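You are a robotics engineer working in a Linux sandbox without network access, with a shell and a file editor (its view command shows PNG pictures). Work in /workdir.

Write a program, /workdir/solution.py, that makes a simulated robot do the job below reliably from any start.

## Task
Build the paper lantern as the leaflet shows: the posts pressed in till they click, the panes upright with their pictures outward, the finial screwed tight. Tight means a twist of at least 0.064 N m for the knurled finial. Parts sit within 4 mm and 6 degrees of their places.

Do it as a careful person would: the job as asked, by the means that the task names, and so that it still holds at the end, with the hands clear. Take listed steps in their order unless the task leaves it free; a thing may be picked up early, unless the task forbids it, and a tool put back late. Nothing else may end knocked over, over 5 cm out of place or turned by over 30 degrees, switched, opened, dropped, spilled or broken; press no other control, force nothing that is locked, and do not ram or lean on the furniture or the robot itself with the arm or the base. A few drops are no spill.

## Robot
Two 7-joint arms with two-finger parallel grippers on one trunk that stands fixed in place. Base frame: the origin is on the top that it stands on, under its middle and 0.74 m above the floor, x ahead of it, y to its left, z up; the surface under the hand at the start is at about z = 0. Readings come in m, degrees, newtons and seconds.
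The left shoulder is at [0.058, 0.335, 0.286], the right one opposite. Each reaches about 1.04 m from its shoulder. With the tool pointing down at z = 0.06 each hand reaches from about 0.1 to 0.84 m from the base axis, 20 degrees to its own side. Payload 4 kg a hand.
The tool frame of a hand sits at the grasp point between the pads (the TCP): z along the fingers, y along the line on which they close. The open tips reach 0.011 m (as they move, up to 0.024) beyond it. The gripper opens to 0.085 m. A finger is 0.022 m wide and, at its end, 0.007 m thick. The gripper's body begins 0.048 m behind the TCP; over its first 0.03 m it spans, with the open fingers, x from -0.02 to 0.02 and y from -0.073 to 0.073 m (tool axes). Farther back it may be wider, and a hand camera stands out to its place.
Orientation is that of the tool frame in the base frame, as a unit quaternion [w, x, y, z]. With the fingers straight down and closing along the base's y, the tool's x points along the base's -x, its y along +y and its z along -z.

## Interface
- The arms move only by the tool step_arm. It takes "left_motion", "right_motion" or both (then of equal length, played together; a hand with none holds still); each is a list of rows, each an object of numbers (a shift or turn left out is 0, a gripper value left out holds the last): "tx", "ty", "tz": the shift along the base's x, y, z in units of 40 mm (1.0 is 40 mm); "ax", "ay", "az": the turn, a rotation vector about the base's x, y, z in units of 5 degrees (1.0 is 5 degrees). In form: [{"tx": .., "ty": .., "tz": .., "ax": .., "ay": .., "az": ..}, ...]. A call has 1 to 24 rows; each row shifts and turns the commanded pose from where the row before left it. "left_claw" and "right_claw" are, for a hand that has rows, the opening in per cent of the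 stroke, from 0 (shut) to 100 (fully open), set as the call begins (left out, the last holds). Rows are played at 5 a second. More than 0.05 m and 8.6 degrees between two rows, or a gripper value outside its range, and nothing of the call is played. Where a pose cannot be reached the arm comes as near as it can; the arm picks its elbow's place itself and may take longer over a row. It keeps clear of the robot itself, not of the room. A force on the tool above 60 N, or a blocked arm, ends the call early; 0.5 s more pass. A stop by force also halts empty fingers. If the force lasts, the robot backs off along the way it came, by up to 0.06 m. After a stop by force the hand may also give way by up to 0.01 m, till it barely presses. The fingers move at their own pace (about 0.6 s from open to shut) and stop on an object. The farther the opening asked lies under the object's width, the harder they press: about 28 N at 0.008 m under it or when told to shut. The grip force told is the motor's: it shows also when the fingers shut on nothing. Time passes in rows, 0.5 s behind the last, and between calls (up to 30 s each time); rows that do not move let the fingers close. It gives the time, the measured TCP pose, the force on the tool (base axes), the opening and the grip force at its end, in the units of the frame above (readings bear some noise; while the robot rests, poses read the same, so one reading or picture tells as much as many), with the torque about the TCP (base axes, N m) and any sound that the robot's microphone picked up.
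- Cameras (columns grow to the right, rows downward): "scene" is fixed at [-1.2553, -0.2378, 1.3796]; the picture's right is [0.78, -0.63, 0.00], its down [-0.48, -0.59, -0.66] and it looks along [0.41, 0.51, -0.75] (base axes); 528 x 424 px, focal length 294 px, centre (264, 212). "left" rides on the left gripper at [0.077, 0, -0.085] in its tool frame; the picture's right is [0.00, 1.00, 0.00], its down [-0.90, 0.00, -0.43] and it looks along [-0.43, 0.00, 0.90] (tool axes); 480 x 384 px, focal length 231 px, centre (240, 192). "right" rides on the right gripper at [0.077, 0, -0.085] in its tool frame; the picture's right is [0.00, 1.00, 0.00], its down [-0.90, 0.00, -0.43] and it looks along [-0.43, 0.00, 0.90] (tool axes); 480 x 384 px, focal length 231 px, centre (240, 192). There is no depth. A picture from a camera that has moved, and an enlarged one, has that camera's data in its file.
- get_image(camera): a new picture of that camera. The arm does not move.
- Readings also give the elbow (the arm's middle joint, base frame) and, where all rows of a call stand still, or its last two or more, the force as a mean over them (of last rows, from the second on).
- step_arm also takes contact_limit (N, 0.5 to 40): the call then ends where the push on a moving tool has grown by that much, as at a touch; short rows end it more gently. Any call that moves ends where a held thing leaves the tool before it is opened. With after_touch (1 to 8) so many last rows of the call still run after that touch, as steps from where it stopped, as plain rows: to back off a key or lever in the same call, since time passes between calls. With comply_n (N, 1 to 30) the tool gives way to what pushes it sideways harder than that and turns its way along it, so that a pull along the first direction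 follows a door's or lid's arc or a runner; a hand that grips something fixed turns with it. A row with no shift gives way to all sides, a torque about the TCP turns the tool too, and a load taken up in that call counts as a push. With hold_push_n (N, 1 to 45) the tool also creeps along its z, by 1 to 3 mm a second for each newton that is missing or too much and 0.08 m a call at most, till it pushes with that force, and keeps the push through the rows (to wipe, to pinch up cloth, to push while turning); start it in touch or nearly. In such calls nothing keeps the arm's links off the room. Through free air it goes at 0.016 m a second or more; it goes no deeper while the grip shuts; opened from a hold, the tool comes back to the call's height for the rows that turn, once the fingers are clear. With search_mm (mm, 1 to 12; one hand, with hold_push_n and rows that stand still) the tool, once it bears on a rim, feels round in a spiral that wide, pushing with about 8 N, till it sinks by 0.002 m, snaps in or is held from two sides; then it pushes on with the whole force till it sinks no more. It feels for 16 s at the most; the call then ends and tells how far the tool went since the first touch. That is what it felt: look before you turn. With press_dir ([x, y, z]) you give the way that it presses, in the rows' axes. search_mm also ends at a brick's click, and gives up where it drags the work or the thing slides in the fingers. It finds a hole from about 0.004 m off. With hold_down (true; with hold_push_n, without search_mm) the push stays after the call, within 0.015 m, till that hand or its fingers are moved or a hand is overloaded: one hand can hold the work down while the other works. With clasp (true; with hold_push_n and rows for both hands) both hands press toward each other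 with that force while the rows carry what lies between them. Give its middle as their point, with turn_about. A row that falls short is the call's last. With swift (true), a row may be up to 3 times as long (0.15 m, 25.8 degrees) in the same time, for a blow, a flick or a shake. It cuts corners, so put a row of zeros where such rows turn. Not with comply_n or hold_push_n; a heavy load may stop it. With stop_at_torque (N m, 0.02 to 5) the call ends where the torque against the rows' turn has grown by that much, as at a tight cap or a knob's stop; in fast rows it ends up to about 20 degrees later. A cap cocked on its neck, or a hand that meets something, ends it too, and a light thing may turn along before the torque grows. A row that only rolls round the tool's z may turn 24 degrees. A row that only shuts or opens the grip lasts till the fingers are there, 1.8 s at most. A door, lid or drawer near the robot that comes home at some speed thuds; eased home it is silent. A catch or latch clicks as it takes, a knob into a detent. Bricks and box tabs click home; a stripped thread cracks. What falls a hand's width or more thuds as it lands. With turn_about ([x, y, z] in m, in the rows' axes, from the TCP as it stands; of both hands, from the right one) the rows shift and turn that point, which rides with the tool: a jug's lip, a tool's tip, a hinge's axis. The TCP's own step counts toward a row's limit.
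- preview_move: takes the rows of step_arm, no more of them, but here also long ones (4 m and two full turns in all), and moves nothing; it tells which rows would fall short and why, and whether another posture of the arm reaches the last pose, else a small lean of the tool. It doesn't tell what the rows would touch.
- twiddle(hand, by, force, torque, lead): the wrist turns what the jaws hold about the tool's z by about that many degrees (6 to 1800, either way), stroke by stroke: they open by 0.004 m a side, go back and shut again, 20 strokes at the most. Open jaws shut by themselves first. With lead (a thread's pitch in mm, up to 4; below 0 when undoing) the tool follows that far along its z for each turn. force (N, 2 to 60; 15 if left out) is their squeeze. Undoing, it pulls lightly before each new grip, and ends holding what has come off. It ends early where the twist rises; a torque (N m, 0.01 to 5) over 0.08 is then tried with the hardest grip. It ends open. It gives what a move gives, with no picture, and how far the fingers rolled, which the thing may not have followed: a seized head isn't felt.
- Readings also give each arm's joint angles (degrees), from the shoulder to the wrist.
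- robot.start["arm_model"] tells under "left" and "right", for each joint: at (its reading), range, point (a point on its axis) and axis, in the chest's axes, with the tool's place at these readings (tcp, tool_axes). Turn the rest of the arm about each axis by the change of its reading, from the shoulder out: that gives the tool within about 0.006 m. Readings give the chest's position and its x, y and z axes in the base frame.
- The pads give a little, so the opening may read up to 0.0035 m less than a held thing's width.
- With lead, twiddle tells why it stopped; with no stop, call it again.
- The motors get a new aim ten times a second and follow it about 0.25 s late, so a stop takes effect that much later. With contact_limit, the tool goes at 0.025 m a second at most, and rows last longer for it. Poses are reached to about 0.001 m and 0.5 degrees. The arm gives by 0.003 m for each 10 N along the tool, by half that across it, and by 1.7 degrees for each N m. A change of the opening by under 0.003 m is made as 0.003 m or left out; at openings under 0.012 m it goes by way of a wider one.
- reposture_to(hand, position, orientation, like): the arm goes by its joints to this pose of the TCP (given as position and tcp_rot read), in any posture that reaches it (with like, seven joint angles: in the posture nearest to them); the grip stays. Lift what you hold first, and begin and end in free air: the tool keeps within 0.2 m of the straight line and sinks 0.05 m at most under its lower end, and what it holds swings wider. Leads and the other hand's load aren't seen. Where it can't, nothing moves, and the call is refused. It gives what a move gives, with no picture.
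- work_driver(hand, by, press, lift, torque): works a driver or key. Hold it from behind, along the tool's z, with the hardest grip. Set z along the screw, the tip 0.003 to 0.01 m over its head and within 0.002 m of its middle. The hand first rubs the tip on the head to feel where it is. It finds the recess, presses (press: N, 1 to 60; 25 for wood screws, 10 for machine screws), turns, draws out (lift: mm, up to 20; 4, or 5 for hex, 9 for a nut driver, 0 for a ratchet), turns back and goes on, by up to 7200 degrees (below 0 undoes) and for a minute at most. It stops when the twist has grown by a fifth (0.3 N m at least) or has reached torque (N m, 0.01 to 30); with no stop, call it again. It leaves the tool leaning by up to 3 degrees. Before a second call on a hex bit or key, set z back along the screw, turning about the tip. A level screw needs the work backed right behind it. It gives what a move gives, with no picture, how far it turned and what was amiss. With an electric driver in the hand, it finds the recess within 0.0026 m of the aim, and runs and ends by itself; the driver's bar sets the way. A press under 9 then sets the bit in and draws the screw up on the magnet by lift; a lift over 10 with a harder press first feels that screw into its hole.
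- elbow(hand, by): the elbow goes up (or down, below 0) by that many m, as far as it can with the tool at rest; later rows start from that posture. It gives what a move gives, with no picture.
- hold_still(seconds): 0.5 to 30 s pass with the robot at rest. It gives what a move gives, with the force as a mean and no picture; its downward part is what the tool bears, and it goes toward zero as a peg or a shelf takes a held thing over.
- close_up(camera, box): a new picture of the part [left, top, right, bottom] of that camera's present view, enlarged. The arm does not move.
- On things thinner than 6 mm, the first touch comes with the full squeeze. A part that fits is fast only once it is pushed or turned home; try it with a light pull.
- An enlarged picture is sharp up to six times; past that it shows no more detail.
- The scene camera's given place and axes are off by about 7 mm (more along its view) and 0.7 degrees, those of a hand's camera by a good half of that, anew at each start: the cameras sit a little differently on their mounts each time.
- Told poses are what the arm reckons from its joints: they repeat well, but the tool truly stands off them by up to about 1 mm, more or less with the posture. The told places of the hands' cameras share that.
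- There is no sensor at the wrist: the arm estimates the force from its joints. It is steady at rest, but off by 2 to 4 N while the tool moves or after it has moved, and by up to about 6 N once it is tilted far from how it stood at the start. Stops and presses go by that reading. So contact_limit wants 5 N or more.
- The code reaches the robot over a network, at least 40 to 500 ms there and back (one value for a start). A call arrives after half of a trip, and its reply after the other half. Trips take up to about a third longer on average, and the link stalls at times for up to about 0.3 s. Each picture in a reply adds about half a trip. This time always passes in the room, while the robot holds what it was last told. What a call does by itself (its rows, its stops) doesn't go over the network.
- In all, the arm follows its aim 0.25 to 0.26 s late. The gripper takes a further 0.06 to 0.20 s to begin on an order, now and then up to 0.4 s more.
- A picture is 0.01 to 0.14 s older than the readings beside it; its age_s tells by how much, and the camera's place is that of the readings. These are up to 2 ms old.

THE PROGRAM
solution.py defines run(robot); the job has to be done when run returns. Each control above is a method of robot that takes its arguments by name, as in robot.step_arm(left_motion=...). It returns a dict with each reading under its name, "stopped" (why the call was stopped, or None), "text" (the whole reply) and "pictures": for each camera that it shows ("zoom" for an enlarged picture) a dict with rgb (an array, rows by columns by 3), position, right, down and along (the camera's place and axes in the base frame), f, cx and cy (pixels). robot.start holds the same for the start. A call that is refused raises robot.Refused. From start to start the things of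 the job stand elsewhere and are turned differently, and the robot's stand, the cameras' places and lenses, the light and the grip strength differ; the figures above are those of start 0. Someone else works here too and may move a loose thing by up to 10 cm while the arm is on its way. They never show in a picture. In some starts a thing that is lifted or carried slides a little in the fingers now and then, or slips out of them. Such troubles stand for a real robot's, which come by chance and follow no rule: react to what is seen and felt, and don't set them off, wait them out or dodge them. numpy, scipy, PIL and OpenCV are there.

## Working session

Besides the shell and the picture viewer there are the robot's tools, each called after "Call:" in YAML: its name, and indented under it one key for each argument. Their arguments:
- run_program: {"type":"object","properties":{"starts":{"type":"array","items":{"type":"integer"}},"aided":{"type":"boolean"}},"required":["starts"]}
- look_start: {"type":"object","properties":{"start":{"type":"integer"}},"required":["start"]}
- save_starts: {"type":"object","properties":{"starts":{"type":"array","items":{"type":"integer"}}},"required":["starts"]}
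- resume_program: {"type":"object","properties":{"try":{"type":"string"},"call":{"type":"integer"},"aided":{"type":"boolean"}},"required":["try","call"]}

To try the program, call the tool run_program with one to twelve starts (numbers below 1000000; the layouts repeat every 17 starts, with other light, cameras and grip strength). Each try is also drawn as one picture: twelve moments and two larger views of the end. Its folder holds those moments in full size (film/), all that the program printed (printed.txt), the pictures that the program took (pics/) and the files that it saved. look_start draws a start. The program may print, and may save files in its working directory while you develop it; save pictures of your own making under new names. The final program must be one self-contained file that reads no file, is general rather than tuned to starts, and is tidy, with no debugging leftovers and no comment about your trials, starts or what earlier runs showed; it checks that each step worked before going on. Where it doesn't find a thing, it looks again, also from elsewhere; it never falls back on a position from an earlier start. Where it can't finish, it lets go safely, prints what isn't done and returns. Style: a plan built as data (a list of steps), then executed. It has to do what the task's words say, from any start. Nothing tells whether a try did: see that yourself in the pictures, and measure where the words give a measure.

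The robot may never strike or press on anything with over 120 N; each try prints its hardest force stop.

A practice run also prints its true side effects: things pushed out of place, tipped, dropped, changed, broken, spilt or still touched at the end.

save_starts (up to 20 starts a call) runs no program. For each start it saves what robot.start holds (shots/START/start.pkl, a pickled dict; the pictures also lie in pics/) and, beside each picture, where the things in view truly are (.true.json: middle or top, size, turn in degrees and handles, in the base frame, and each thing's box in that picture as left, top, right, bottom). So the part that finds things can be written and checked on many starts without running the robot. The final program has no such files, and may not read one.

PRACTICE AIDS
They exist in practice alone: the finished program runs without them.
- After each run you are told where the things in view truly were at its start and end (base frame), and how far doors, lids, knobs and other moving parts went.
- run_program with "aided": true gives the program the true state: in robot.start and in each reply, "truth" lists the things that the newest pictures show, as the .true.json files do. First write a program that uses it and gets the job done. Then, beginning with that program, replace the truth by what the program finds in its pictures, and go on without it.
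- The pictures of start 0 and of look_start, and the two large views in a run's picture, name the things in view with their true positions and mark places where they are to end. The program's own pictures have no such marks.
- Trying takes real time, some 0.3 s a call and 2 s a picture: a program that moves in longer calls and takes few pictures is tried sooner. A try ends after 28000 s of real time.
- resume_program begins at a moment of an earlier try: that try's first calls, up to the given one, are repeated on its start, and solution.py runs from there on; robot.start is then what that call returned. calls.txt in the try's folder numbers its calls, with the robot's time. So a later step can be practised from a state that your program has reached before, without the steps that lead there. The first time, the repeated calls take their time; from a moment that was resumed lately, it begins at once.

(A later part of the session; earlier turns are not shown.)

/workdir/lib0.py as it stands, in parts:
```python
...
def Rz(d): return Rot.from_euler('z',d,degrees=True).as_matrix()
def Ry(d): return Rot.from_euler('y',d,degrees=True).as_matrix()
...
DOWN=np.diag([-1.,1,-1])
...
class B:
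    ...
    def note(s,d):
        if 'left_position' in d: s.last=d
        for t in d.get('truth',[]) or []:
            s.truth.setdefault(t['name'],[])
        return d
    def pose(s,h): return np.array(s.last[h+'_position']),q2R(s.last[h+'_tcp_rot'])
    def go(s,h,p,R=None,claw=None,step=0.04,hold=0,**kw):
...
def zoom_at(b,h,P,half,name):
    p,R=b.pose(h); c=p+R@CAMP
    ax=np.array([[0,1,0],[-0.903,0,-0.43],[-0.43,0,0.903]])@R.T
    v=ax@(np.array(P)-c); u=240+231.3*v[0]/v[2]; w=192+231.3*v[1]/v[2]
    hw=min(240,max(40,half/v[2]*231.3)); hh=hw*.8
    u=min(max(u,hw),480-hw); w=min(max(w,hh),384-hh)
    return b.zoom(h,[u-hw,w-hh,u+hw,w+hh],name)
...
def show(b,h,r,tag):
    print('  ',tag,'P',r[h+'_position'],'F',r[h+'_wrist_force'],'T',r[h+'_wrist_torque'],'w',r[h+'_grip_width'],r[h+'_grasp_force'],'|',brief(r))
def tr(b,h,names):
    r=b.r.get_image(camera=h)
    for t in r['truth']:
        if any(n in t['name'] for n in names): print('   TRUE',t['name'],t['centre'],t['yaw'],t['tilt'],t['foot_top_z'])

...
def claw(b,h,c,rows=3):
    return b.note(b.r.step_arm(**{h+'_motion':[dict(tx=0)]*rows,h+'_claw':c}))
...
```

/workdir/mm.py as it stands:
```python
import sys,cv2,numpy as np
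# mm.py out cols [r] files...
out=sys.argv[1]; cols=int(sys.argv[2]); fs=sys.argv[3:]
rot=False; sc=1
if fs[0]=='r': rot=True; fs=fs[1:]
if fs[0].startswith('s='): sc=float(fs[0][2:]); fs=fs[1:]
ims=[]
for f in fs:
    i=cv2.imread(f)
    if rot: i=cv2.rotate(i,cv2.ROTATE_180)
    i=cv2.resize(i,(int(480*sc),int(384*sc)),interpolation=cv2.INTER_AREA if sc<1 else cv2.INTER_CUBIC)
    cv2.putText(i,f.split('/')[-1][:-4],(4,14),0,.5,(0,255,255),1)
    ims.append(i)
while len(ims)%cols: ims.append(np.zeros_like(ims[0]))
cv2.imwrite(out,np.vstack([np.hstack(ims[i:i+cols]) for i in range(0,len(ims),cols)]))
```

View /workdir/my/a.png

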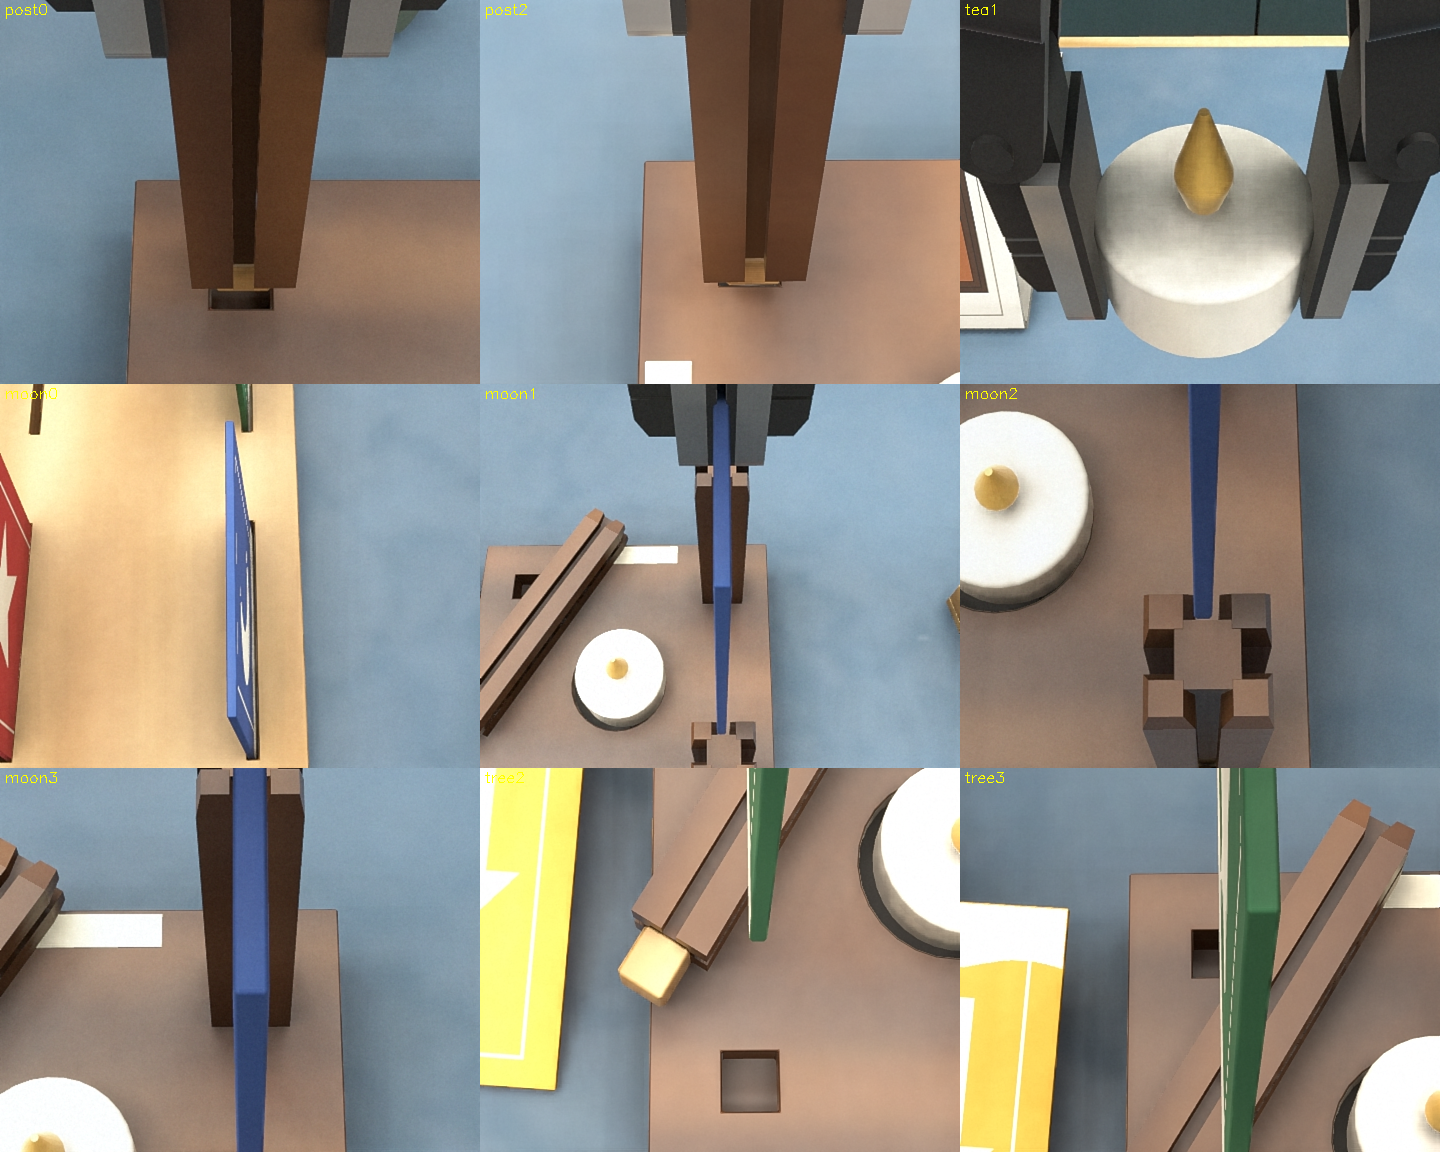

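```bash
cd /workdir; cat lib0.py > solution.py; cat >> solution.py <<'E'
def full(r):
    return ' | '.join(l for l in r['text'].split('\n') if not l.startswith(('left','right','chest','truth')))[:700]
def run(robot):
    b=B(robot); h='right'
    b.go('left',[0.35,0.3,0.33],DOWN)
    a=Rz(55)@np.array([1.,0,0]); c=np.array([0.43,0.017,0.012])-a*0.008
    R=Rz(55-180+90+35-35+35)@DOWN
    R=Rz(55)@DOWN
    b.go(h,c+[0,0,0.2],DOWN,claw=50); b.go(h,c+[0,0,0.2],R)
    b.go(h,c+[0,0,0.016],R,step=.02,hold=1); r=claw(b,h,0,4); show(b,h,r,'grip')
    zoom_at(b,h,c,0.025,'f0')
    b.go(h,c+[0,0,0.2],R); tr(b,h,['finial'])
    # lay it with its tip toward +x at a free spot
    s=np.array([0.3,-0.13,0.012]); R=DOWN
    b.go(h,s+[0,0,0.2],R); b.go(h,s+[0,0,0.03],R,step=.02)
    r=b.go(h,s+[0,0,0.0165],R,step=.003,hold=1); show(b,h,r,'lay')
    claw(b,h,50); b.go(h,s+[0,0,0.2],R); tr(b,h,['finial'])
    b.go(h,[0.3,-0.05,0.25],R)
    # use left arm from the side? keep right: tip toward +x
    a=np.array([1.,0,0])
    R=Ry(45)@DOWN
    z=R[:,2]; print('z',z)
    tip=s+a*0.001+np.array([0,0,-0.003])
    tcp=tip-z*0.023
    b.go(h,tcp+[0,0,0.2],R); b.go(h,tcp+[0,0,0.05],R,step=.02); b.go(h,tcp,R,step=.01,hold=1); r=claw(b,h,0,4); show(b,h,r,'grip45')
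    zoom_at(b,h,s,0.025,'f1')
    b.go(h,tcp+[0,0,0.2],R,step=.02); tr(b,h,['finial'])
    R2=Ry(-45)@DOWN
    foot=s-a*0.008
    loc=R.T@(foot-tcp)
    f=np.array([0.43,0.03,0.0005])
    b.go(h,f-R2@loc+[0,0,0.25],DOWN)
    R2=Rz(30)@R2
    b.go(h,f-R2@loc+[0,0,0.25],R2); tr(b,h,['finial'])
    f=np.array([0.43,0.1,0.0005]); R2=Rz(90)@Ry(-45)@DOWN
    R2=Rz(45)@Ry(-45)@DOWN; f=np.array([0.47,-0.03,0.0005])
    R2=Rz(70)@Ry(-45)@DOWN; f=np.array([0.44,0.06,0.0005])
    b.go(h,f-R2@loc+[0,0,0.25],R2)
    b.go(h,f-R2@loc+[0,0,0.01],R2,step=.02)
    r=b.go(h,f-R2@loc,R2,step=.002,contact_limit=5); show(b,h,r,'stand')
    zoom_at(b,h,f+[0,0,.012],0.025,'f2')
    claw(b,h,50); p,_=b.pose(h); b.go(h,p+[0,0,0.2],R2,step=.02); tr(b,h,['finial'])
    b.go(h,f+[0,0,0.2],DOWN)
    r=robot.get_image(camera=h); t=[t for t in r['truth'] if 'finial' in t['name']][0]; print(t)
    f=np.array(t['centre']); f[2]=0
    zoom_at(b,h,f+[0,0,.012],0.025,'f3')
    b.go(h,f+[0,0,0.027],DOWN,step=.02,hold=1); r=claw(b,h,0,4); show(b,h,r,'grip')
    b.go(h,f+[0,0,0.2],DOWN); zoom_at(b,h,f+[0,0,.19],0.025,'f4')
    b.go(h,[0.405,-0.2,0.2],DOWN); b.go(h,[0.405,-0.2,0.09],DOWN,step=.02,hold=2); tr(b,h,['finial','roof'])
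    zoom_at(b,h,[0.405,-0.2,0.06],0.025,'f5')
    r=b.go(h,[0.405,-0.2,0.07],DOWN,step=.002,contact_limit=5); show(b,h,r,'stud'); tr(b,h,['finial','roof'])
E
```

```text
(no output)
```

Call:
run_program:
  starts: [2]
  aided: true

```text
start 2: the program ran to its end; ended at 78 s after 45 calls; force stops 0; side effects: lantern finial is still touched; picture: runs/009_start2/film.png
truly, at the start (base frame, m): battery tea light middle [0.421, -0.313, 0.019], turned 31.0 degrees; star pane middle [0.301, 0.34, 0.058], turned -75.0 degrees; tree pane middle [0.26, 0.208, 0.058], turned -75.0 degrees; moon pane middle [0.23, 0.32, 0.058], turned -75.0 degrees; house pane middle [0.337, 0.229, 0.058], turned -75.0 degrees; lantern roof middle [0.405, -0.2, 0.029], turned -90.0 degrees; grooved post middle [0.196, -0.26, 0.069], turned -67.0 degrees; grooved post middle [0.251, -0.236, 0.069], turned -67.0 degrees; grooved post middle [0.22, -0.315, 0.069], turned -67.0 degrees; grooved post middle [0.275, -0.291, 0.069], turned -67.0 degrees; knurled finial middle [0.43, 0.017, 0.012], turned 55.0 degrees; leaflet middle [0.604, -0.02, 0.133], turned -90.0 degrees; post rack middle [0.236, -0.275, 0.011], turned -67.0 degrees; lantern base middle [0.3, 0.0, 0.013], turned -90.0 degrees; folded pink t-shirt middle [0.539, 0.335, 0.031], turned 91.0 degrees; folded pink t-shirt middle [0.54, 0.344, 0.01], turned 89.0 degrees
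truly, at the end (base frame, m): battery tea light middle [0.421, -0.313, 0.019], turned 31.0 degrees; star pane middle [0.301, 0.34, 0.058], turned -75.0 degrees; tree pane middle [0.26, 0.208, 0.058], turned -75.0 degrees; moon pane middle [0.23, 0.32, 0.058], turned -75.0 degrees; house pane middle [0.337, 0.229, 0.058], turned -75.0 degrees; lantern roof middle [0.405, -0.2, 0.029], turned -90.0 degrees; grooved post middle [0.196, -0.26, 0.069], turned -67.0 degrees; grooved post middle [0.251, -0.236, 0.069], turned -67.0 degrees; grooved post middle [0.22, -0.315, 0.069], turned -67.0 degrees; grooved post middle [0.275, -0.291, 0.069], turned -67.0 degrees; knurled finial middle [0.405, -0.2, 0.07], turned -116.0 degrees; post rack middle [0.236, -0.275, 0.011], turned -67.0 degrees; lantern base middle [0.3, 0.0, 0.013], turned -90.0 degrees; leaflet middle [0.604, -0.02, 0.133], turned -90.0 degrees; pane rack middle [0.281, 0.274, 0.011], turned -75.0 degrees; folded pink t-shirt middle [0.539, 0.335, 0.031], turned 91.0 degrees
   grip P [0.4252, 0.0096, 0.0279] F [0.9, -0.2, 0.4] T [-0.12, 0.08, -0.03] w 0.0232 32.5 | time: 13.7
   TRUE knurled finial [0.43, 0.017, 0.195] 130.0 90 [0.183, 0.207]
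   lay P [0.2998, -0.1299, 0.028] F [1.2, 0.7, 0.2] T [-0.07, 0.17, -0.08] w 0.0232 33.1 | time: 24.0
   TRUE knurled finial [0.308, -0.128, 0.012] 90.0 90 [-0.002, 0.026]
z [-0.70710678  0.         -0.70710678]
   grip45 P [0.317, -0.1309, 0.0249] F [2.1, 1.4, -0.7] T [-0.04, 0.45, -0.09] w 0.0232 32.7 | time: 37.7
   TRUE knurled finial [0.309, -0.131, 0.212] 90.0 90 [0.198, 0.225]
   TRUE knurled finial [0.43, 0.03, 0.266] -157.0 0 [0.25, 0.282]
   stand P [0.4361, 0.0474, 0.0249] F [0.5, 1.1, 1.3] T [-0.04, 0.07, -0.17] w 0.0232 33.1 | time: 52.8
   TRUE knurled finial [0.44, 0.06, 0.016] -118.0 0 [0.0, 0.032]
{'name': 'knurled finial', 'centre': [0.44, 0.06, 0.016], 'size': [0.024, 0.024, 0.032], 'yaw': -118.0, 'tilt': 0, 'foot_top_z': [0.0, 0.032]}
   grip P [0.441, 0.0596, 0.0258] F [0.7, 2.3, 0.0] T [-0.25, 0.06, -0.02] w 0.0236 32.8 | time: 66.3
   TRUE lantern roof [0.405, -0.2, 0.029] -90.0 0 [0.0, 0.057]
   TRUE knurled finial [0.406, -0.2, 0.079] -117.0 0 [0.063, 0.095]
   stud P [0.4062, -0.2, 0.0798] F [0.5, 2.4, 0.0] T [-0.37, 0.09, 0.0] w 0.0236 32.6 | time: 77.7 | stopped in row 7 (right hand): the force on the tool changed by as much as was asked; the commanded pose now lies on the row's line, as f
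   TRUE lantern roof [0.405, -0.2, 0.029] -90.0 0 [0.0, 0.057]
   TRUE knurled finial [0.405, -0.2, 0.07] -116.0 0 [0.054, 0.086]
```

```bash
cd /workdir/runs/009_start2; grep -v "rack" printed.txt | sed 's/T \[[^]]*\]//' | cut -c1-190; tail -4 calls.txt;  python3 ../../mm.py ../../my/a.png 3 r s=0.8 f?.png
```

```text
   grip P [0.4252, 0.0096, 0.0279] F [0.9, -0.2, 0.4]  w 0.0232 32.5 | time: 13.7
   TRUE knurled finial [0.43, 0.017, 0.195] 130.0 90 [0.183, 0.207]
   lay P [0.2998, -0.1299, 0.028] F [1.2, 0.7, 0.2]  w 0.0232 33.1 | time: 24.0
   TRUE knurled finial [0.308, -0.128, 0.012] 90.0 90 [-0.002, 0.026]
z [-0.70710678  0.         -0.70710678]
   grip45 P [0.317, -0.1309, 0.0249] F [2.1, 1.4, -0.7]  w 0.0232 32.7 | time: 37.7
   TRUE knurled finial [0.309, -0.131, 0.212] 90.0 90 [0.198, 0.225]
   TRUE knurled finial [0.43, 0.03, 0.266] -157.0 0 [0.25, 0.282]
   stand P [0.4361, 0.0474, 0.0249] F [0.5, 1.1, 1.3]  w 0.0232 33.1 | time: 52.8
   TRUE knurled finial [0.44, 0.06, 0.016] -118.0 0 [0.0, 0.032]
{'name': 'knurled finial', 'centre': [0.44, 0.06, 0.016], 'size': [0.024, 0.024, 0.032], 'yaw': -118.0, 'tilt': 0, 'foot_top_z': [0.0, 0.032]}
   grip P [0.441, 0.0596, 0.0258] F [0.7, 2.3, 0.0]  w 0.0236 32.8 | time: 66.3
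   TRUE lantern roof [0.405, -0.2, 0.029] -90.0 0 [0.0, 0.057]
   TRUE knurled finial [0.406, -0.2, 0.079] -117.0 0 [0.063, 0.095]
   stud P [0.4062, -0.2, 0.0798] F [0.5, 2.4, 0.0]  w 0.0236 32.6 | time: 77.7 | stopped in row 7 (right hand): the force on the tool changed by as much as was asked; the commanded pose now 
   TRUE lantern roof [0.405, -0.2, 0.029] -90.0 0 [0.0, 0.057]
   TRUE knurled finial [0.405, -0.2, 0.07] -116.0 0 [0.054, 0.086]
42 75.2 s get_image
43 75.5 s close_up
44 77.7 s step_arm
45 77.9 s get_image
```

View /workdir/my/a.png

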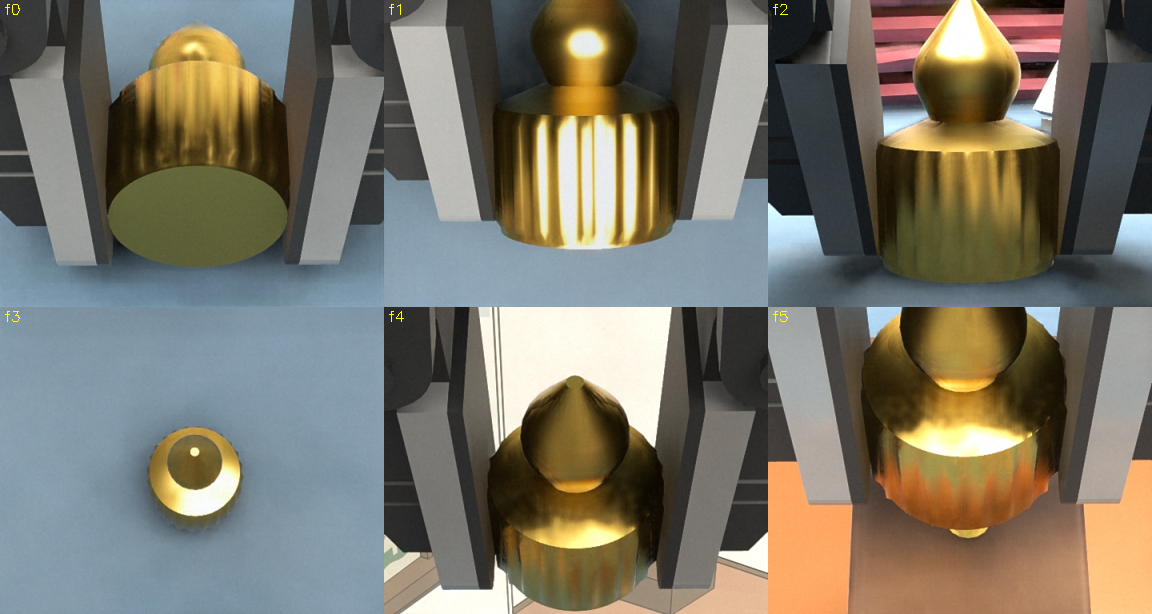

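```bash
cd /workdir; cat lib0.py > solution.py; cat >> solution.py <<'E'
def full(r):
    return ' | '.join(l for l in r['text'].split('\n') if not l.startswith(('left','right','chest','truth')))[:700]
def run(robot):
    b=B(robot); h='right'
    b.note(robot.hold_still(seconds=.5))
    for by,tq in ((180,None),(360,None),(360,None),(720,0.075),(360,0.1),(90,0.15)):
        kw=dict(torque=tq) if tq else {}
        r=b.note(robot.twiddle(hand=h,by=by,lead=1.0,force=15,**kw)); show(b,h,r,'tw'); print(full(r)); print([k for k in r if not k.startswith(('left_','right_'))]); tr(b,h,['finial','roof'])
    p,R=b.pose(h); b.cmd={}
    b.go(h,p+[0,0,.15],R)
    b.go(h,[0.3,-0.1,0.2],DOWN,claw=0); b.go(h,[0.3,-0.08,0.035],DOWN)
    r=b.go(h,[0.3,-0.06,0.035],DOWN,step=.002,contact_limit=10); show(b,h,r,'pushbase')
    b.go(h,[0.3,-0.09,0.035],DOWN); b.go(h,[0.3,-0.09,0.2],DOWN); tr(b,h,['base'])
E
```

```text
(no output)
```

Call:
resume_program:
  try: "009_start2"
  call: 45
  aided: true

```text
start 2: the program ran to its end; ended at 263 s after 20 calls; force stops 0; side effects: none; picture: runs/010_start2/film.png
truly, at the start (base frame, m): battery tea light middle [0.421, -0.313, 0.019], turned 31.0 degrees; star pane middle [0.301, 0.34, 0.058], turned -75.0 degrees; tree pane middle [0.26, 0.208, 0.058], turned -75.0 degrees; moon pane middle [0.23, 0.32, 0.058], turned -75.0 degrees; house pane middle [0.337, 0.229, 0.058], turned -75.0 degrees; lantern roof middle [0.405, -0.2, 0.029], turned -90.0 degrees; grooved post middle [0.196, -0.26, 0.069], turned -67.0 degrees; grooved post middle [0.251, -0.236, 0.069], turned -67.0 degrees; grooved post middle [0.22, -0.315, 0.069], turned -67.0 degrees; grooved post middle [0.275, -0.291, 0.069],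 turned -67.0 degrees; knurled finial middle [0.43, 0.017, 0.012], turned 55.0 degrees; leaflet middle [0.604, -0.02, 0.133], turned -90.0 degrees; post rack middle [0.236, -0.275, 0.011], turned -67.0 degrees; lantern base middle [0.3, 0.0, 0.013], turned -90.0 degrees; folded pink t-shirt middle [0.539, 0.335, 0.031], turned 91.0 degrees; folded pink t-shirt middle [0.54, 0.344, 0.01], turned 89.0 degrees
truly, at the end (base frame, m): battery tea light middle [0.421, -0.313, 0.019], turned 31.0 degrees; tree pane middle [0.26, 0.208, 0.058], turned -75.0 degrees; house pane middle [0.337, 0.229, 0.058], turned -75.0 degrees; lantern roof middle [0.405, -0.198, 0.029], turned -34.0 degrees; grooved post middle [0.196, -0.26, 0.069], turned -67.0 degrees; grooved post middle [0.251, -0.236, 0.069], turned -67.0 degrees; grooved post middle [0.22, -0.315, 0.069], turned -67.0 degrees; grooved post middle [0.275, -0.291, 0.069], turned -67.0 degrees; knurled finial middle [0.405, -0.198, 0.065], turned -24.0 degrees; lantern base middle [0.3, 0.01, 0.013], turned -89.0 degrees; post rack middle [0.236, -0.275, 0.011], turned -67.0 degrees; leaflet middle [0.604, -0.02, 0.133], turned -90.0 degrees; pane rack middle [0.281, 0.274, 0.011], turned -75.0 degrees; folded pink t-shirt middle [0.539, 0.335, 0.031], turned 91.0 degrees; folded pink t-shirt middle [0.54, 0.344, 0.01], turned 89.0 degrees
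0.407, -0.199, 0.07] 64.0 0 [0.054, 0.086]
   tw P [0.4054, -0.1988, 0.078] F [1.4, 1.3, -0.7] T [-0.17, 0.17, -0.01] w 0.0356 0.0 | time: 111.2 | fingers rolled: 360.0 | strokes: 3
time: 111.2 | fingers rolled: 360.0 | strokes: 3
['stopped', 'text', 'time', 'chest position', 'chest axes', 'fingers rolled', 'strokes', 'truth', 'pictures']
   TRUE lantern roof [0.407, -0.199, 0.029] -146.0 0 [0.0, 0.057]
   TRUE knurled finial [0.407, -0.199, 0.069] 64.0 0 [0.053, 0.085]
   tw P [0.4063, -0.1982, 0.0764] F [0.8, 1.0, -0.5] T [-0.19, 0.14, -0.06] w 0.0356 0.1 | time: 142.8 | fingers rolled: 360.0 | strokes: 3
time: 142.8 | fingers rolled: 360.0 | strokes: 3
['stopped', 'text', 'time', 'chest position', 'chest axes', 'fingers rolled', 'strokes', 'truth', 'pictures']
   TRUE lantern roof [0.408, -0.198, 0.029] 156.0 0 [0.0, 0.057]
   TRUE knurled finial [0.408, -0.198, 0.068] 64.0 0 [0.052, 0.084]
   tw P [0.4051, -0.1988, 0.0743] F [-0.2, -1.1, -0.6] T [0.16, 0.06, 0.03] w 0.0356 0.0 | time: 200.5 | fingers rolled: 720.0 | strokes: 5
time: 200.5 | fingers rolled: 720.0 | strokes: 5
['stopped', 'text', 'time', 'chest position', 'chest axes', 'fingers rolled', 'strokes', 'truth', 'pictures']
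   TRUE lantern roof [0.406, -0.199, 0.029] 29.0 0 [0.0, 0.057]
   TRUE knurled finial [0.406, -0.199, 0.066] 64.0 0 [0.05, 0.082]
   tw P [0.4055, -0.1989, 0.0737] F [1.1, 1.8, 0.0] T [-0.22, 0.23, -0.04] w 0.0356 0.1 | time: 232.1 | fingers rolled: 360.0 | strokes: 3
time: 232.1 | fingers rolled: 360.0 | strokes: 3
['stopped', 'text', 'time', 'chest position', 'chest axes', 'fingers rolled', 'strokes', 'truth', 'pictures']
   TRUE lantern roof [0.406, -0.199, 0.029] -16.0 0 [0.0, 0.057]
   TRUE knurled finial [0.406, -0.199, 0.065] 66.0 0 [0.049, 0.081]
   tw P [0.405, -0.1981, 0.0742] F [1.8, 0.6, 1.1] T [0.0, 0.29, -0.06] w 0.0356 0.0 | time: 252.4 | fingers rolled: 90.0 | strokes: 2
time: 252.4 | fingers rolled: 90.0 | strokes: 2
['stopped', 'text', 'time', 'chest position', 'chest axes', 'fingers rolled', 'strokes', 'truth', 'pictures']
   TRUE lantern roof [0.405, -0.198, 0.029] -34.0 0 [0.0, 0.057]
   TRUE knurled finial [0.405, -0.198, 0.065] -24.0 0 [0.049, 0.081]
   pushbase P [0.2999, -0.0702, 0.0346] F [1.2, 1.6, 0.3] T [-0.16, 0.19, -0.1] w 0.0 26.5 | time: 260.1 | stopped in row 10 (right hand): the force on the tool changed by as much as was asked; the commanded pose now lies on the row's line, as
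   TRUE lantern base [0.3, 0.01, 0.013] -89.0 0 [0.0, 0.026]
```

```bash
cd /workdir/runs/010*; grep -v "rack" printed.txt | cut -c1-420
```

```text
   tw P [0.406, -0.1989, 0.0793] F [2.6, 2.9, -0.5] T [-0.45, 0.36, -0.11] w 0.0356 0.0 | time: 88.4 | fingers rolled: 180.0 | strokes: 2
time: 88.4 | fingers rolled: 180.0 | strokes: 2
['stopped', 'text', 'time', 'chest position', 'chest axes', 'fingers rolled', 'strokes', 'truth', 'pictures']
   TRUE lantern roof [0.407, -0.199, 0.029] -93.0 0 [0.0, 0.057]
   TRUE knurled finial [0.407, -0.199, 0.07] 64.0 0 [0.054, 0.086]
   tw P [0.4054, -0.1988, 0.078] F [1.4, 1.3, -0.7] T [-0.17, 0.17, -0.01] w 0.0356 0.0 | time: 111.2 | fingers rolled: 360.0 | strokes: 3
time: 111.2 | fingers rolled: 360.0 | strokes: 3
['stopped', 'text', 'time', 'chest position', 'chest axes', 'fingers rolled', 'strokes', 'truth', 'pictures']
   TRUE lantern roof [0.407, -0.199, 0.029] -146.0 0 [0.0, 0.057]
   TRUE knurled finial [0.407, -0.199, 0.069] 64.0 0 [0.053, 0.085]
   tw P [0.4063, -0.1982, 0.0764] F [0.8, 1.0, -0.5] T [-0.19, 0.14, -0.06] w 0.0356 0.1 | time: 142.8 | fingers rolled: 360.0 | strokes: 3
time: 142.8 | fingers rolled: 360.0 | strokes: 3
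['stopped', 'text', 'time', 'chest position', 'chest axes', 'fingers rolled', 'strokes', 'truth', 'pictures']
   TRUE lantern roof [0.408, -0.198, 0.029] 156.0 0 [0.0, 0.057]
   TRUE knurled finial [0.408, -0.198, 0.068] 64.0 0 [0.052, 0.084]
   tw P [0.4051, -0.1988, 0.0743] F [-0.2, -1.1, -0.6] T [0.16, 0.06, 0.03] w 0.0356 0.0 | time: 200.5 | fingers rolled: 720.0 | strokes: 5
time: 200.5 | fingers rolled: 720.0 | strokes: 5
['stopped', 'text', 'time', 'chest position', 'chest axes', 'fingers rolled', 'strokes', 'truth', 'pictures']
   TRUE lantern roof [0.406, -0.199, 0.029] 29.0 0 [0.0, 0.057]
   TRUE knurled finial [0.406, -0.199, 0.066] 64.0 0 [0.05, 0.082]
   tw P [0.4055, -0.1989, 0.0737] F [1.1, 1.8, 0.0] T [-0.22, 0.23, -0.04] w 0.0356 0.1 | time: 232.1 | fingers rolled: 360.0 | strokes: 3
time: 232.1 | fingers rolled: 360.0 | strokes: 3
['stopped', 'text', 'time', 'chest position', 'chest axes', 'fingers rolled', 'strokes', 'truth', 'pictures']
   TRUE lantern roof [0.406, -0.199, 0.029] -16.0 0 [0.0, 0.057]
   TRUE knurled finial [0.406, -0.199, 0.065] 66.0 0 [0.049, 0.081]
   tw P [0.405, -0.1981, 0.0742] F [1.8, 0.6, 1.1] T [0.0, 0.29, -0.06] w 0.0356 0.0 | time: 252.4 | fingers rolled: 90.0 | strokes: 2
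time: 252.4 | fingers rolled: 90.0 | strokes: 2
['stopped', 'text', 'time', 'chest position', 'chest axes', 'fingers rolled', 'strokes', 'truth', 'pictures']
   TRUE lantern roof [0.405, -0.198, 0.029] -34.0 0 [0.0, 0.057]
   TRUE knurled finial [0.405, -0.198, 0.065] -24.0 0 [0.049, 0.081]
   pushbase P [0.2999, -0.0702, 0.0346] F [1.2, 1.6, 0.3] T [-0.16, 0.19, -0.1] w 0.0 26.5 | time: 260.1 | stopped in row 10 (right hand): the force on the tool changed by as much as was asked; the commanded pose now lies on the row's line, as
   TRUE lantern base [0.3, 0.01, 0.013] -89.0 0 [0.0, 0.026]
```

```bash
mkdir -p /workdir/src; cd /workdir/src; cat > 00_head.py <<'E'
"""Builds the paper lantern: posts, tea light, panes, roof and finial.

The hand cameras find every part by its colour and outline and measure it again in the
fingers. The job is a list of steps; each step is checked before the next one begins.
Lengths are in metres, angles in degrees, poses are 4 x 4 matrices in the base frame.
"""
import itertools
import math

import cv2
import numpy as np
from scipy.spatial import ConvexHull
from scipy.spatial.transform import Rotation

MM = 0.001
UP = np.array([0.0, 0.0, 1.0])


class Trouble(Exception):
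    """An action did not turn out as it should."""


# ---------------------------------------------------------------- poses

def shift(x=0.0, y=0.0, z=0.0):
    pose = np.eye(4)
    pose[:3, 3] = x, y, z
    return pose


def turn(x=0.0, y=0.0, z=0.0):
    """A turn by a rotation vector in degrees."""
    pose = np.eye(4)
    pose[:3, :3] = Rotation.from_rotvec([x, y, z], degrees=True).as_matrix()
    return pose


def inverse(pose):
    back = np.eye(4)
    back[:3, :3] = pose[:3, :3].T
    back[:3, 3] = -pose[:3, :3].T @ pose[:3, 3]
    return back


def apply(pose, points):
    return np.asarray(points, float) @ pose[:3, :3].T + pose[:3, 3]


def unit(vector):
    return vector / np.maximum(np.linalg.norm(vector, axis=-1, keepdims=True), 1e-12)


def wrap(angle, period=360.0):
    return (angle + period / 2) % period - period / 2


def azimuth(vector):
    return math.degrees(math.atan2(vector[1], vector[0]))


def angle_between(a, b):
    return math.degrees(math.acos(np.clip(unit(a) @ unit(b), -1.0, 1.0)))


def difference(start, end):
    """The shift and the turn (base axes) that lead from one pose to another."""
    spin = Rotation.from_matrix(end[:3, :3] @ start[:3, :3].T).as_rotvec(degrees=True)
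    return end[:3, 3] - start[:3, 3], spin


def moved(pose, offset=(0, 0, 0), spin=(0, 0, 0)):
    """The pose shifted along, and turned in place about, the base axes."""
    result = turn(*spin) @ pose
    result[:3, 3] = pose[:3, 3] + offset
    return result


def raised(pose, height):
    return moved(pose, height * UP)


def at_height(pose, z):
    return raised(pose, z - pose[2, 3])


def gap(a, b):
    """Distance and angle between two poses."""
    offset, spin = difference(a, b)
    return np.linalg.norm(offset), np.linalg.norm(spin)


def pointing_down(heading, lean=0.0):
    """Tool axes with the camera looking toward heading; lean turns its view downward."""
    return turn(z=heading) @ turn(y=180.0 + lean)


E
cat > 30_hand.py <<'E'
# ---------------------------------------------------------------- arms

class Hand:
    """One arm with its gripper and camera."""

    def __init__(self, rig, name):
        self.rig, self.name = rig, name
        self.side = 1.0 if name == "left" else -1.0
        start = rig.reply
        self.model = start["arm_model"][name]
        self.chest = shift(*start["chest position"])
        self.chest[:3, :3] = np.transpose(start["chest axes"])
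        foot, self.shoulder, _, elbow, _, wrist, _ = apply(self.chest, self.model["point"])
        self.foot = foot * [1, 1, 0]
        self.upper_arm = np.linalg.norm(elbow - self.shoulder)
        self.forearm = np.linalg.norm(wrist - elbow)
        self.hand_length = np.linalg.norm(apply(self.chest, self.model["tcp"]) - wrist)
        self.roll_sense = np.sign(np.dot(self.model["axis"][6], self.model["tool_axes"][2]))
        self.mount = inverse(self.pose) @ told_camera(start["pictures"][name])
        self.lens = Frame(np.eye(4))
        self.table_tint = None
        self.held = self.grip = None
        self.resync()

    def reading(self, key):
        return self.rig.reply[f"{self.name}_{key}"]

    @property
    def pose(self):
        w, x, y, z = self.reading("tcp_rot")
        pose = shift(*self.reading("position"))
        pose[:3, :3] = Rotation.from_quat([x, y, z, w]).as_matrix()
        return pose

    @property
    def opening(self):
        return self.reading("grip_width")

    @property
    def camera(self):
        """The camera's pose in the tool frame, as calibrated."""
        return self.mount @ self.lens.pose

    def wrist_at(self, pose):
        return apply(pose, [0, 0, -self.hand_length])

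    def posture(self, pose):
        """Reach, wrist bend, last joint's angle and elbow for a tool pose, elbow up."""
        wrist = self.wrist_at(pose)
        reach = np.linalg.norm(wrist - self.shoulder)
        line = unit(wrist - self.shoulder)
        along = (self.upper_arm ** 2 - self.forearm ** 2 + reach ** 2) / (2 * reach)
        out = math.sqrt(max(self.upper_arm ** 2 - along ** 2, 1e-4))
        elbow = self.shoulder + along * line + out * unit(UP - line[2] * line)
        forearm = unit(wrist - elbow) @ pose[:3, :3]
        roll = -self.roll_sense * azimuth(forearm)
        return reach, angle_between(forearm, UP), roll, elbow

    def strain(self, pose):
        """0 for a comfortable tool pose; over 1 where the joints do not allow it."""
        reach, bend, roll, _ = self.posture(pose)
        return max(0.0, (0.32 - reach) / 0.064, (reach - 0.64) / 0.078, (bend - 90) / 24,
                   (35 - bend) / 23, (abs(roll) - 115) / 55)

    def links(self):
        """The arm as capsules (end, end, radius), from the table to the wrist."""
        elbow, wrist = np.array(self.reading("elbow")), self.wrist_at(self.pose)
        return [(self.foot, self.shoulder, 0.055), (self.shoulder, elbow, 0.052),
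                (elbow, wrist, 0.05), (wrist, apply(self.pose, [0, 0, -0.11]), 0.048)]

    def resync(self):
        """Takes the measured pose as the commanded one, after the robot has changed that."""
        self.aim, self.samples = self.pose, 0

    def settle(self):
        """Refines the idea of the commanded pose from a reading in free air."""
        offset, spin = difference(self.aim, self.pose)
        if np.linalg.norm(offset) > 2.2 * MM or np.linalg.norm(spin) > 1.0:
            self.samples = 0
        self.samples += 1
        gain = max(1.0 / self.samples, 0.2)
        self.aim = moved(self.aim, gain * offset, gain * spin)

    def legs(self, start, goals, roll):
        """Poses along straight legs, each turning the way that the last joint allows."""
        poses = []
        for goal in goals:
            offset, _ = difference(start, goal)
            ways = []
            yaw = azimuth((goal @ inverse(start))[:3, :3] @ start[:3, 1])
            yaw = wrap(azimuth(goal[:3, 1]) - azimuth(start[:3, 1]))
            _, rest = difference(start, moved(goal, spin=(0, 0, -yaw)))
            for swing in (yaw, yaw - math.copysign(360.0, yaw)):
                count = math.ceil(max(np.linalg.norm(offset) / 0.3, 1e-3,
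                                      (abs(swing) + np.linalg.norm(rest)) / 45.0))
                leg = [moved(moved(start, offset * k / count, rest * k / count),
                             spin=(0, 0, swing * k / count)) for k in range(1, count + 1)]
                rolls = np.unwrap([roll] + [self.posture(p)[2] for p in [start] + leg], period=360)
                ways.append((max(abs(rolls[-1]), 150.0), abs(swing), rolls[-1], leg))
            _, _, roll, leg = min(ways, key=lambda way: way[:2])
            poses += leg
            start = goal
        return poses

    def route(self, goals):
        return self.legs(self.aim, goals, self.reading("joint angles")[6])

    def rows(self, poses, step=None):
        """Rows that lead from the commanded pose through the poses."""
        rows = []
        for start, end in zip([self.aim] + poses, poses):
            offset, spin = difference(start, end)
            count = 1
            if step:
                count = math.ceil(max(np.linalg.norm(offset) / step, 1e-3,
                                      np.linalg.norm(spin) / min(8.0, 600 * step)))
            values = [*(offset / 0.04 / count), *(spin / 5.0 / count)]
            rows += [dict(zip(("tx", "ty", "tz", "ax", "ay", "az"), map(float, values)))] * count
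        return rows

    def can_follow(self, goals):
        """Asks the robot whether the arm gets through the poses from where it is."""
        try:
            rows = self.rows(self.route(goals))
            text = self.rig.robot.preview_move(**{f"{self.name}_motion": rows})["text"]
        except self.rig.robot.Refused:
            return False
        return "fall short" not in text

    def play(self, rows, opening=None, **options):
        """Plays rows, in as many calls as they need, until one is stopped."""
        if opening is not None:
            options[f"{self.name}_claw"] = float(np.clip(100.0 * opening / STROKE, 0.0, 100.0))
        for first in range(0, len(rows), 24):
            options[f"{self.name}_motion"] = rows[first:first + 24]
            reply = self.rig.call("step_arm", **options)
            if reply["stopped"]:
                break
        return reply

    def move(self, *goals, step=0.04, opening=None, guard=None):
        """Moves through free air; with a guard, a push of so many newtons ends the move."""
        options = {"contact_limit": guard} if guard else {}
        rows = self.rows(self.route(goals), step) + [STILL]
        reply = self.play(rows, opening, **options)
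        self.aim = goals[-1]
        distance, angle = gap(self.aim, self.pose)
        if reply["stopped"] or distance > 0.012 or angle > 4.0:
            self.resync()
            raise Trouble(f"the {self.name} hand did not arrive: {reply['stopped'] or 'out of reach'}")
        self.settle()

    def feel(self, *goals, step=2 * MM, force=6.0):
        """Moves slowly until the goal or a touch; tells whether it touched."""
        reply = self.play(self.rows(list(goals), step), contact_limit=force)
        if reply["stopped"]:
            self.resync()
        else:
            self.aim = goals[-1]
        return bool(reply["stopped"])

    def press(self, force, rows=4, **options):
        """Pushes straight down with a force, in newtons; gives the reply's text."""
        reply = self.play([STILL] * rows, hold_push_n=force, press_dir=[0.0, 0.0, -1.0], **options)
        self.resync()
        return reply["text"]

    def set_opening(self, opening):
        self.play([STILL] * 4, opening)

    def look(self, points=None, margin=1.15):
        """A picture: the whole one, or the enlarged part that holds the points."""
        if points is None:
            picture = self.rig.robot.get_image(camera=self.name)["pictures"][self.name]
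            return View(self, picture)
        whole = self.rig.robot.start["pictures"][self.name]
        size = np.array(whole["rgb"].shape[1::-1], float)
        local = apply(inverse(self.pose @ self.camera), points)
        pixels = local[:, :2] / np.maximum(local[:, 2:], 0.02) * whole["f"] + [whole["cx"], whole["cy"]]
        low, high = np.clip(pixels.min(0), 0, size), np.clip(pixels.max(0), 0, size)
        width = 10 * math.ceil(np.clip(margin * ((high - low) / size).max(), 1 / 6, 1) * size[0] / 10)
        if width >= size[0]:
            return self.look()
        extent = size * width / size[0]
        corner = np.round(np.clip((low + high - extent) / 2, 0, size - extent))
        box = [int(v) for v in (*corner, *(corner + extent))]
        return View(self, self.rig.robot.close_up(camera=self.name, box=box)["pictures"]["zoom"])

    def viewpoint(self, target, distance, heading, lean):
        """The tool pose from which the camera sees the target in its middle."""
        axes = pointing_down(heading, lean)
        return shift(*(target - apply(axes @ self.camera, [0, 0, distance]))) @ axes


class Rig:
    """The robot with its latest readings."""

    def __init__(self, robot):
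        self.robot, self.reply = robot, robot.start
        self.hands = [Hand(self, "left"), Hand(self, "right")]

    def call(self, tool, **arguments):
        try:
            self.reply = getattr(self.robot, tool)(**arguments)
        except self.robot.Refused as refusal:
            raise Trouble(f"{tool} was refused: {refusal}") from refusal
        return self.reply

    def other(self, hand):
        return self.hands[hand is self.hands[0]]


E
cd ..; cat > t_survey.py <<'E'
import pickle
STROKE=0.085; STILL={"tx":0.0}
class Frame:
    def __init__(s,p): s.pose=p
def told_camera(p):
    T=shift(*p['position']); T[:3,:3]=Rotation.from_matrix(np.column_stack([p['right'],p['down'],p['along']])).as_matrix(); return T
def run(robot):
    rig=Rig(robot); rec=[]; truth={}
    def snap(h,tag,box=None):
        r=robot.get_image(camera=h.name) if box is None else robot.close_up(camera=h.name,box=box)
        rec.append(dict(tag=tag,hand=h.name,pic=r['pictures'][h.name if box is None else 'zoom'],reply={k:v for k,v in rig.reply.items() if k not in('pictures','truth')},truth=r.get('truth')))
        print(tag,h.name,h.reading('joint angles'),np.round(h.posture(h.pose)[:3],2),rig.reply['time'])
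    for h in rig.hands: print(h.name,h.reading('joint angles')[6],h.posture(h.pose)[2])
    L,R=rig.hands
    def P(h,y): return shift(0.3,h.side*y,0.42)@pointing_down(-90*h.side,12)
    order=sorted(rig.hands,key=lambda h:-h.side*h.pose[1,3])
    for h in order: h.move(at_height(h.aim,0.38),P(h,0.42)); snap(h,'outer')
    for h in rig.hands:
        h.move(P(h,0.12)); snap(h,'inner'); h.move(P(h,0.42))
    pickle.dump(dict(rec=rec,start={k:v for k,v in robot.start.items()}),open('survey.pkl','wb'))
E
cat src/00_head.py src/30_hand.py t_survey.py > solution.py
```

```text
(no output)
```

Call:
run_program:
  starts: [0,1]
  aided: true

```text
start 0: the program ran to its end; ended at 24 s after 11 calls; force stops 0; side effects: none; picture: runs/011_start0/film.png
truly, at the start (base frame, m): battery tea light middle [0.337, 0.007, 0.019], turned 74.0 degrees; star pane middle [0.427, 0.345, 0.058], turned -157.0 degrees; tree pane middle [0.291, 0.368, 0.058], turned -157.0 degrees; moon pane middle [0.398, 0.413, 0.058], turned -157.0 degrees; house pane middle [0.323, 0.294, 0.058], turned -157.0 degrees; lantern roof middle [0.211, -0.069, 0.029], turned -117.0 degrees; grooved post middle [0.075, 0.158, 0.069], turned -120.0 degrees; grooved post middle [0.127, 0.128, 0.069], turned -120.0 degrees; grooved post middle [0.045, 0.106, 0.069], turned -120.0 degrees; grooved post middle [0.097, 0.076, 0.069], turned -120.0 degrees; knurled finial middle [0.209, -0.229, 0.012], turned 171.0 degrees; leaflet middle [0.483, -0.087, 0.133], turned -135.0 degrees; lantern base middle [0.283, 0.141, 0.013], turned -135.0 degrees; pane rack middle [0.359, 0.356, 0.011], turned -157.0 degrees; post rack middle [0.086, 0.117, 0.011], turned -120.0 degrees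; folded pink t-shirt middle [0.689, 0.209, 0.031], turned 46.0 degrees
truly, at the end (base frame, m): battery tea light middle [0.337, 0.007, 0.019], turned 74.0 degrees; star pane middle [0.427, 0.345, 0.058], turned -157.0 degrees; tree pane middle [0.291, 0.368, 0.058], turned -157.0 degrees; moon pane middle [0.398, 0.413, 0.058], turned -157.0 degrees; house pane middle [0.323, 0.294, 0.058], turned -157.0 degrees; lantern roof middle [0.211, -0.069, 0.029], turned -117.0 degrees; grooved post middle [0.075, 0.158, 0.069], turned -120.0 degrees; grooved post middle [0.127, 0.128, 0.069], turned -120.0 degrees; grooved post middle [0.045, 0.106, 0.069], turned -120.0 degrees; grooved post middle [0.097, 0.076, 0.069], turned -120.0 degrees; knurled finial middle [0.209, -0.229, 0.012], turned 171.0 degrees; pane rack middle [0.359, 0.356, 0.011], turned -157.0 degrees
left -136.4 -143.12498810055752
right 133.6 132.85397546250945
outer left [-7.1, -9.9, -0.5, 95.9, 12.1, 92.6, -82.7] [  0.5   92.87 -84.47] 3.8
outer right [6.4, -10.5, 10.1, 96.5, 13.8, 93.0, -85.5] [  0.5   92.7  -83.39] 13.3
inner left [19.3, 9.3, -35.7, 78.7, 12.5, 103.3, -143.4] [   0.57  102.54 -138.09] 16.0
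inner right [31.3, 8.1, -21.2, 78.8, 10.6, 103.1, -140.7] [   0.57  102.71 -138.53] 21.3

start 1: the program ran to its end; ended at 32 s after 12 calls; force stops 0; side effects: none; picture: runs/011_start1/film.png
truly, at the start (base frame, m): battery tea light middle [0.242, -0.277, 0.019], turned 176.0 degrees; star pane middle [0.268, 0.406, 0.058], turned -90.0 degrees; tree pane middle [0.194, 0.29, 0.058], turned -90.0 degrees; moon pane middle [0.194, 0.406, 0.058], turned -90.0 degrees; house pane middle [0.274, 0.29, 0.058], turned -90.0 degrees; lantern roof middle [0.378, -0.084, 0.029], turned -174.0 degrees; grooved post middle [0.211, -0.047, 0.069], turned -126.0 degrees; grooved post middle [0.26, -0.082, 0.069], turned -126.0 degrees; grooved post middle [0.176, -0.096, 0.069], turned -126.0 degrees; grooved post middle [0.225, -0.131, 0.069], turned -126.0 degrees; knurled finial middle [0.437, 0.182, 0.012], turned 46.0 degrees; folded pink t-shirt middle [0.539, 0.435, 0.031], turned 91.0 degrees; post rack middle [0.218, -0.089, 0.011], turned -126.0 degrees; lantern base middle [0.3, 0.1, 0.013], turned -90.0 degrees; leaflet middle [0.604, 0.08, 0.133], turned -90.0 degrees; folded pink t-shirt middle [0.54, 0.444, 0.01], turned 89.0 degrees
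truly, at the end (base frame, m): battery tea light middle [0.242, -0.277, 0.019], turned 176.0 degrees; star pane middle [0.268, 0.406, 0.058], turned -90.0 degrees; tree pane middle [0.194, 0.29, 0.058], turned -90.0 degrees; moon pane middle [0.194, 0.406, 0.058], turned -90.0 degrees; house pane middle [0.274, 0.29, 0.058], turned -90.0 degrees; lantern roof middle [0.378, -0.084, 0.029], turned -174.0 degrees; grooved post middle [0.211, -0.047, 0.069], turned -126.0 degrees; grooved post middle [0.26, -0.082, 0.069], turned -126.0 degrees; grooved post middle [0.176, -0.096, 0.069], turned -126.0 degrees; grooved post middle [0.225, -0.131, 0.069], turned -126.0 degrees; knurled finial middle [0.437, 0.182, 0.012], turned 46.0 degrees; pane rack middle [0.231, 0.348, 0.011], turned -90.0 degrees
left 161.3 174.11698664827117
right 136.0 137.96945519555848
outer left [-63.4, -13.5, -40.5, 95.0, 2.1, 90.6, -66.6] [  0.5   92.64 -83.9 ] 9.2
outer right [-9.1, -10.1, -1.6, 96.2, 11.5, 92.1, -81.9] [  0.5   92.6  -83.66] 18.8
inner left [-78.0, -30.9, -81.0, 77.7, -19.0, 107.3, -97.1] [   0.57  103.05 -137.73] 21.9
inner right [18.1, 9.8, -37.6, 78.4, 13.2, 103.7, -143.7] [   0.57  102.72 -138.31] 28.3
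```

```bash
cd /workdir; ls runs; cat runs/01[12]*/printed.txt; python3 mm.py my/a.png 4 runs/011*/pics/0*[1-9]_*t.png runs/012*/pics/0*[1-9]_*t.png; ls runs/011*/pics
```

```text
002_start1
003_start2
004_start2
005_start2
006_start2
007_start2
008_start2
009_start2
010_start2
011_start0
011_start1
left -136.4 -143.12498810055752
right 133.6 132.85397546250945
outer left [-7.1, -9.9, -0.5, 95.9, 12.1, 92.6, -82.7] [  0.5   92.87 -84.47] 3.8
outer right [6.4, -10.5, 10.1, 96.5, 13.8, 93.0, -85.5] [  0.5   92.7  -83.39] 13.3
inner left [19.3, 9.3, -35.7, 78.7, 12.5, 103.3, -143.4] [   0.57  102.54 -138.09] 16.0
inner right [31.3, 8.1, -21.2, 78.8, 10.6, 103.1, -140.7] [   0.57  102.71 -138.53] 21.3
left 161.3 174.11698664827117
right 136.0 137.96945519555848
outer left [-63.4, -13.5, -40.5, 95.0, 2.1, 90.6, -66.6] [  0.5   92.64 -83.9 ] 9.2
outer right [-9.1, -10.1, -1.6, 96.2, 11.5, 92.1, -81.9] [  0.5   92.6  -83.66] 18.8
inner left [-78.0, -30.9, -81.0, 77.7, -19.0, 107.3, -97.1] [   0.57  103.05 -137.73] 21.9
inner right [18.1, 9.8, -37.6, 78.4, 13.2, 103.7, -143.7] [   0.57  102.72 -138.31] 28.3
runs/011_start0/pics:
000_left.json
000_left.png
000_right.json
000_right.png
000_scene.json
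000_scene.png
002_left.json
002_left.png
006_right.json
006_right.png
009_left.json
009_left.png
013_right.json
013_right.png

runs/011_start1/pics:
000_left.json
000_left.png
000_right.json
000_right.png
000_scene.json
000_scene.png
004_left.json
004_left.png
008_right.json
008_right.png
011_left.json
011_left.png
015_right.json
015_right.png[ WARN:0@0.062] global loadsave.cpp:275 findDecoder imread_('runs/012*/pics/0*[1-9]_*t.png'): can't open/read file: check file path/integrity
Traceback (most recent call last):
  File "/workdir/mm.py", line 11, in <module>
    i=cv2.resize(i,(int(480*sc),int(384*sc)),interpolation=cv2.INTER_AREA if sc<1 else cv2.INTER_CUBIC)
cv2.error: OpenCV(4.12.0) /io/opencv/modules/imgproc/src/resize.cpp:4208: error: (-215:Assertion failed) !ssize.empty() in function 'resize'
```

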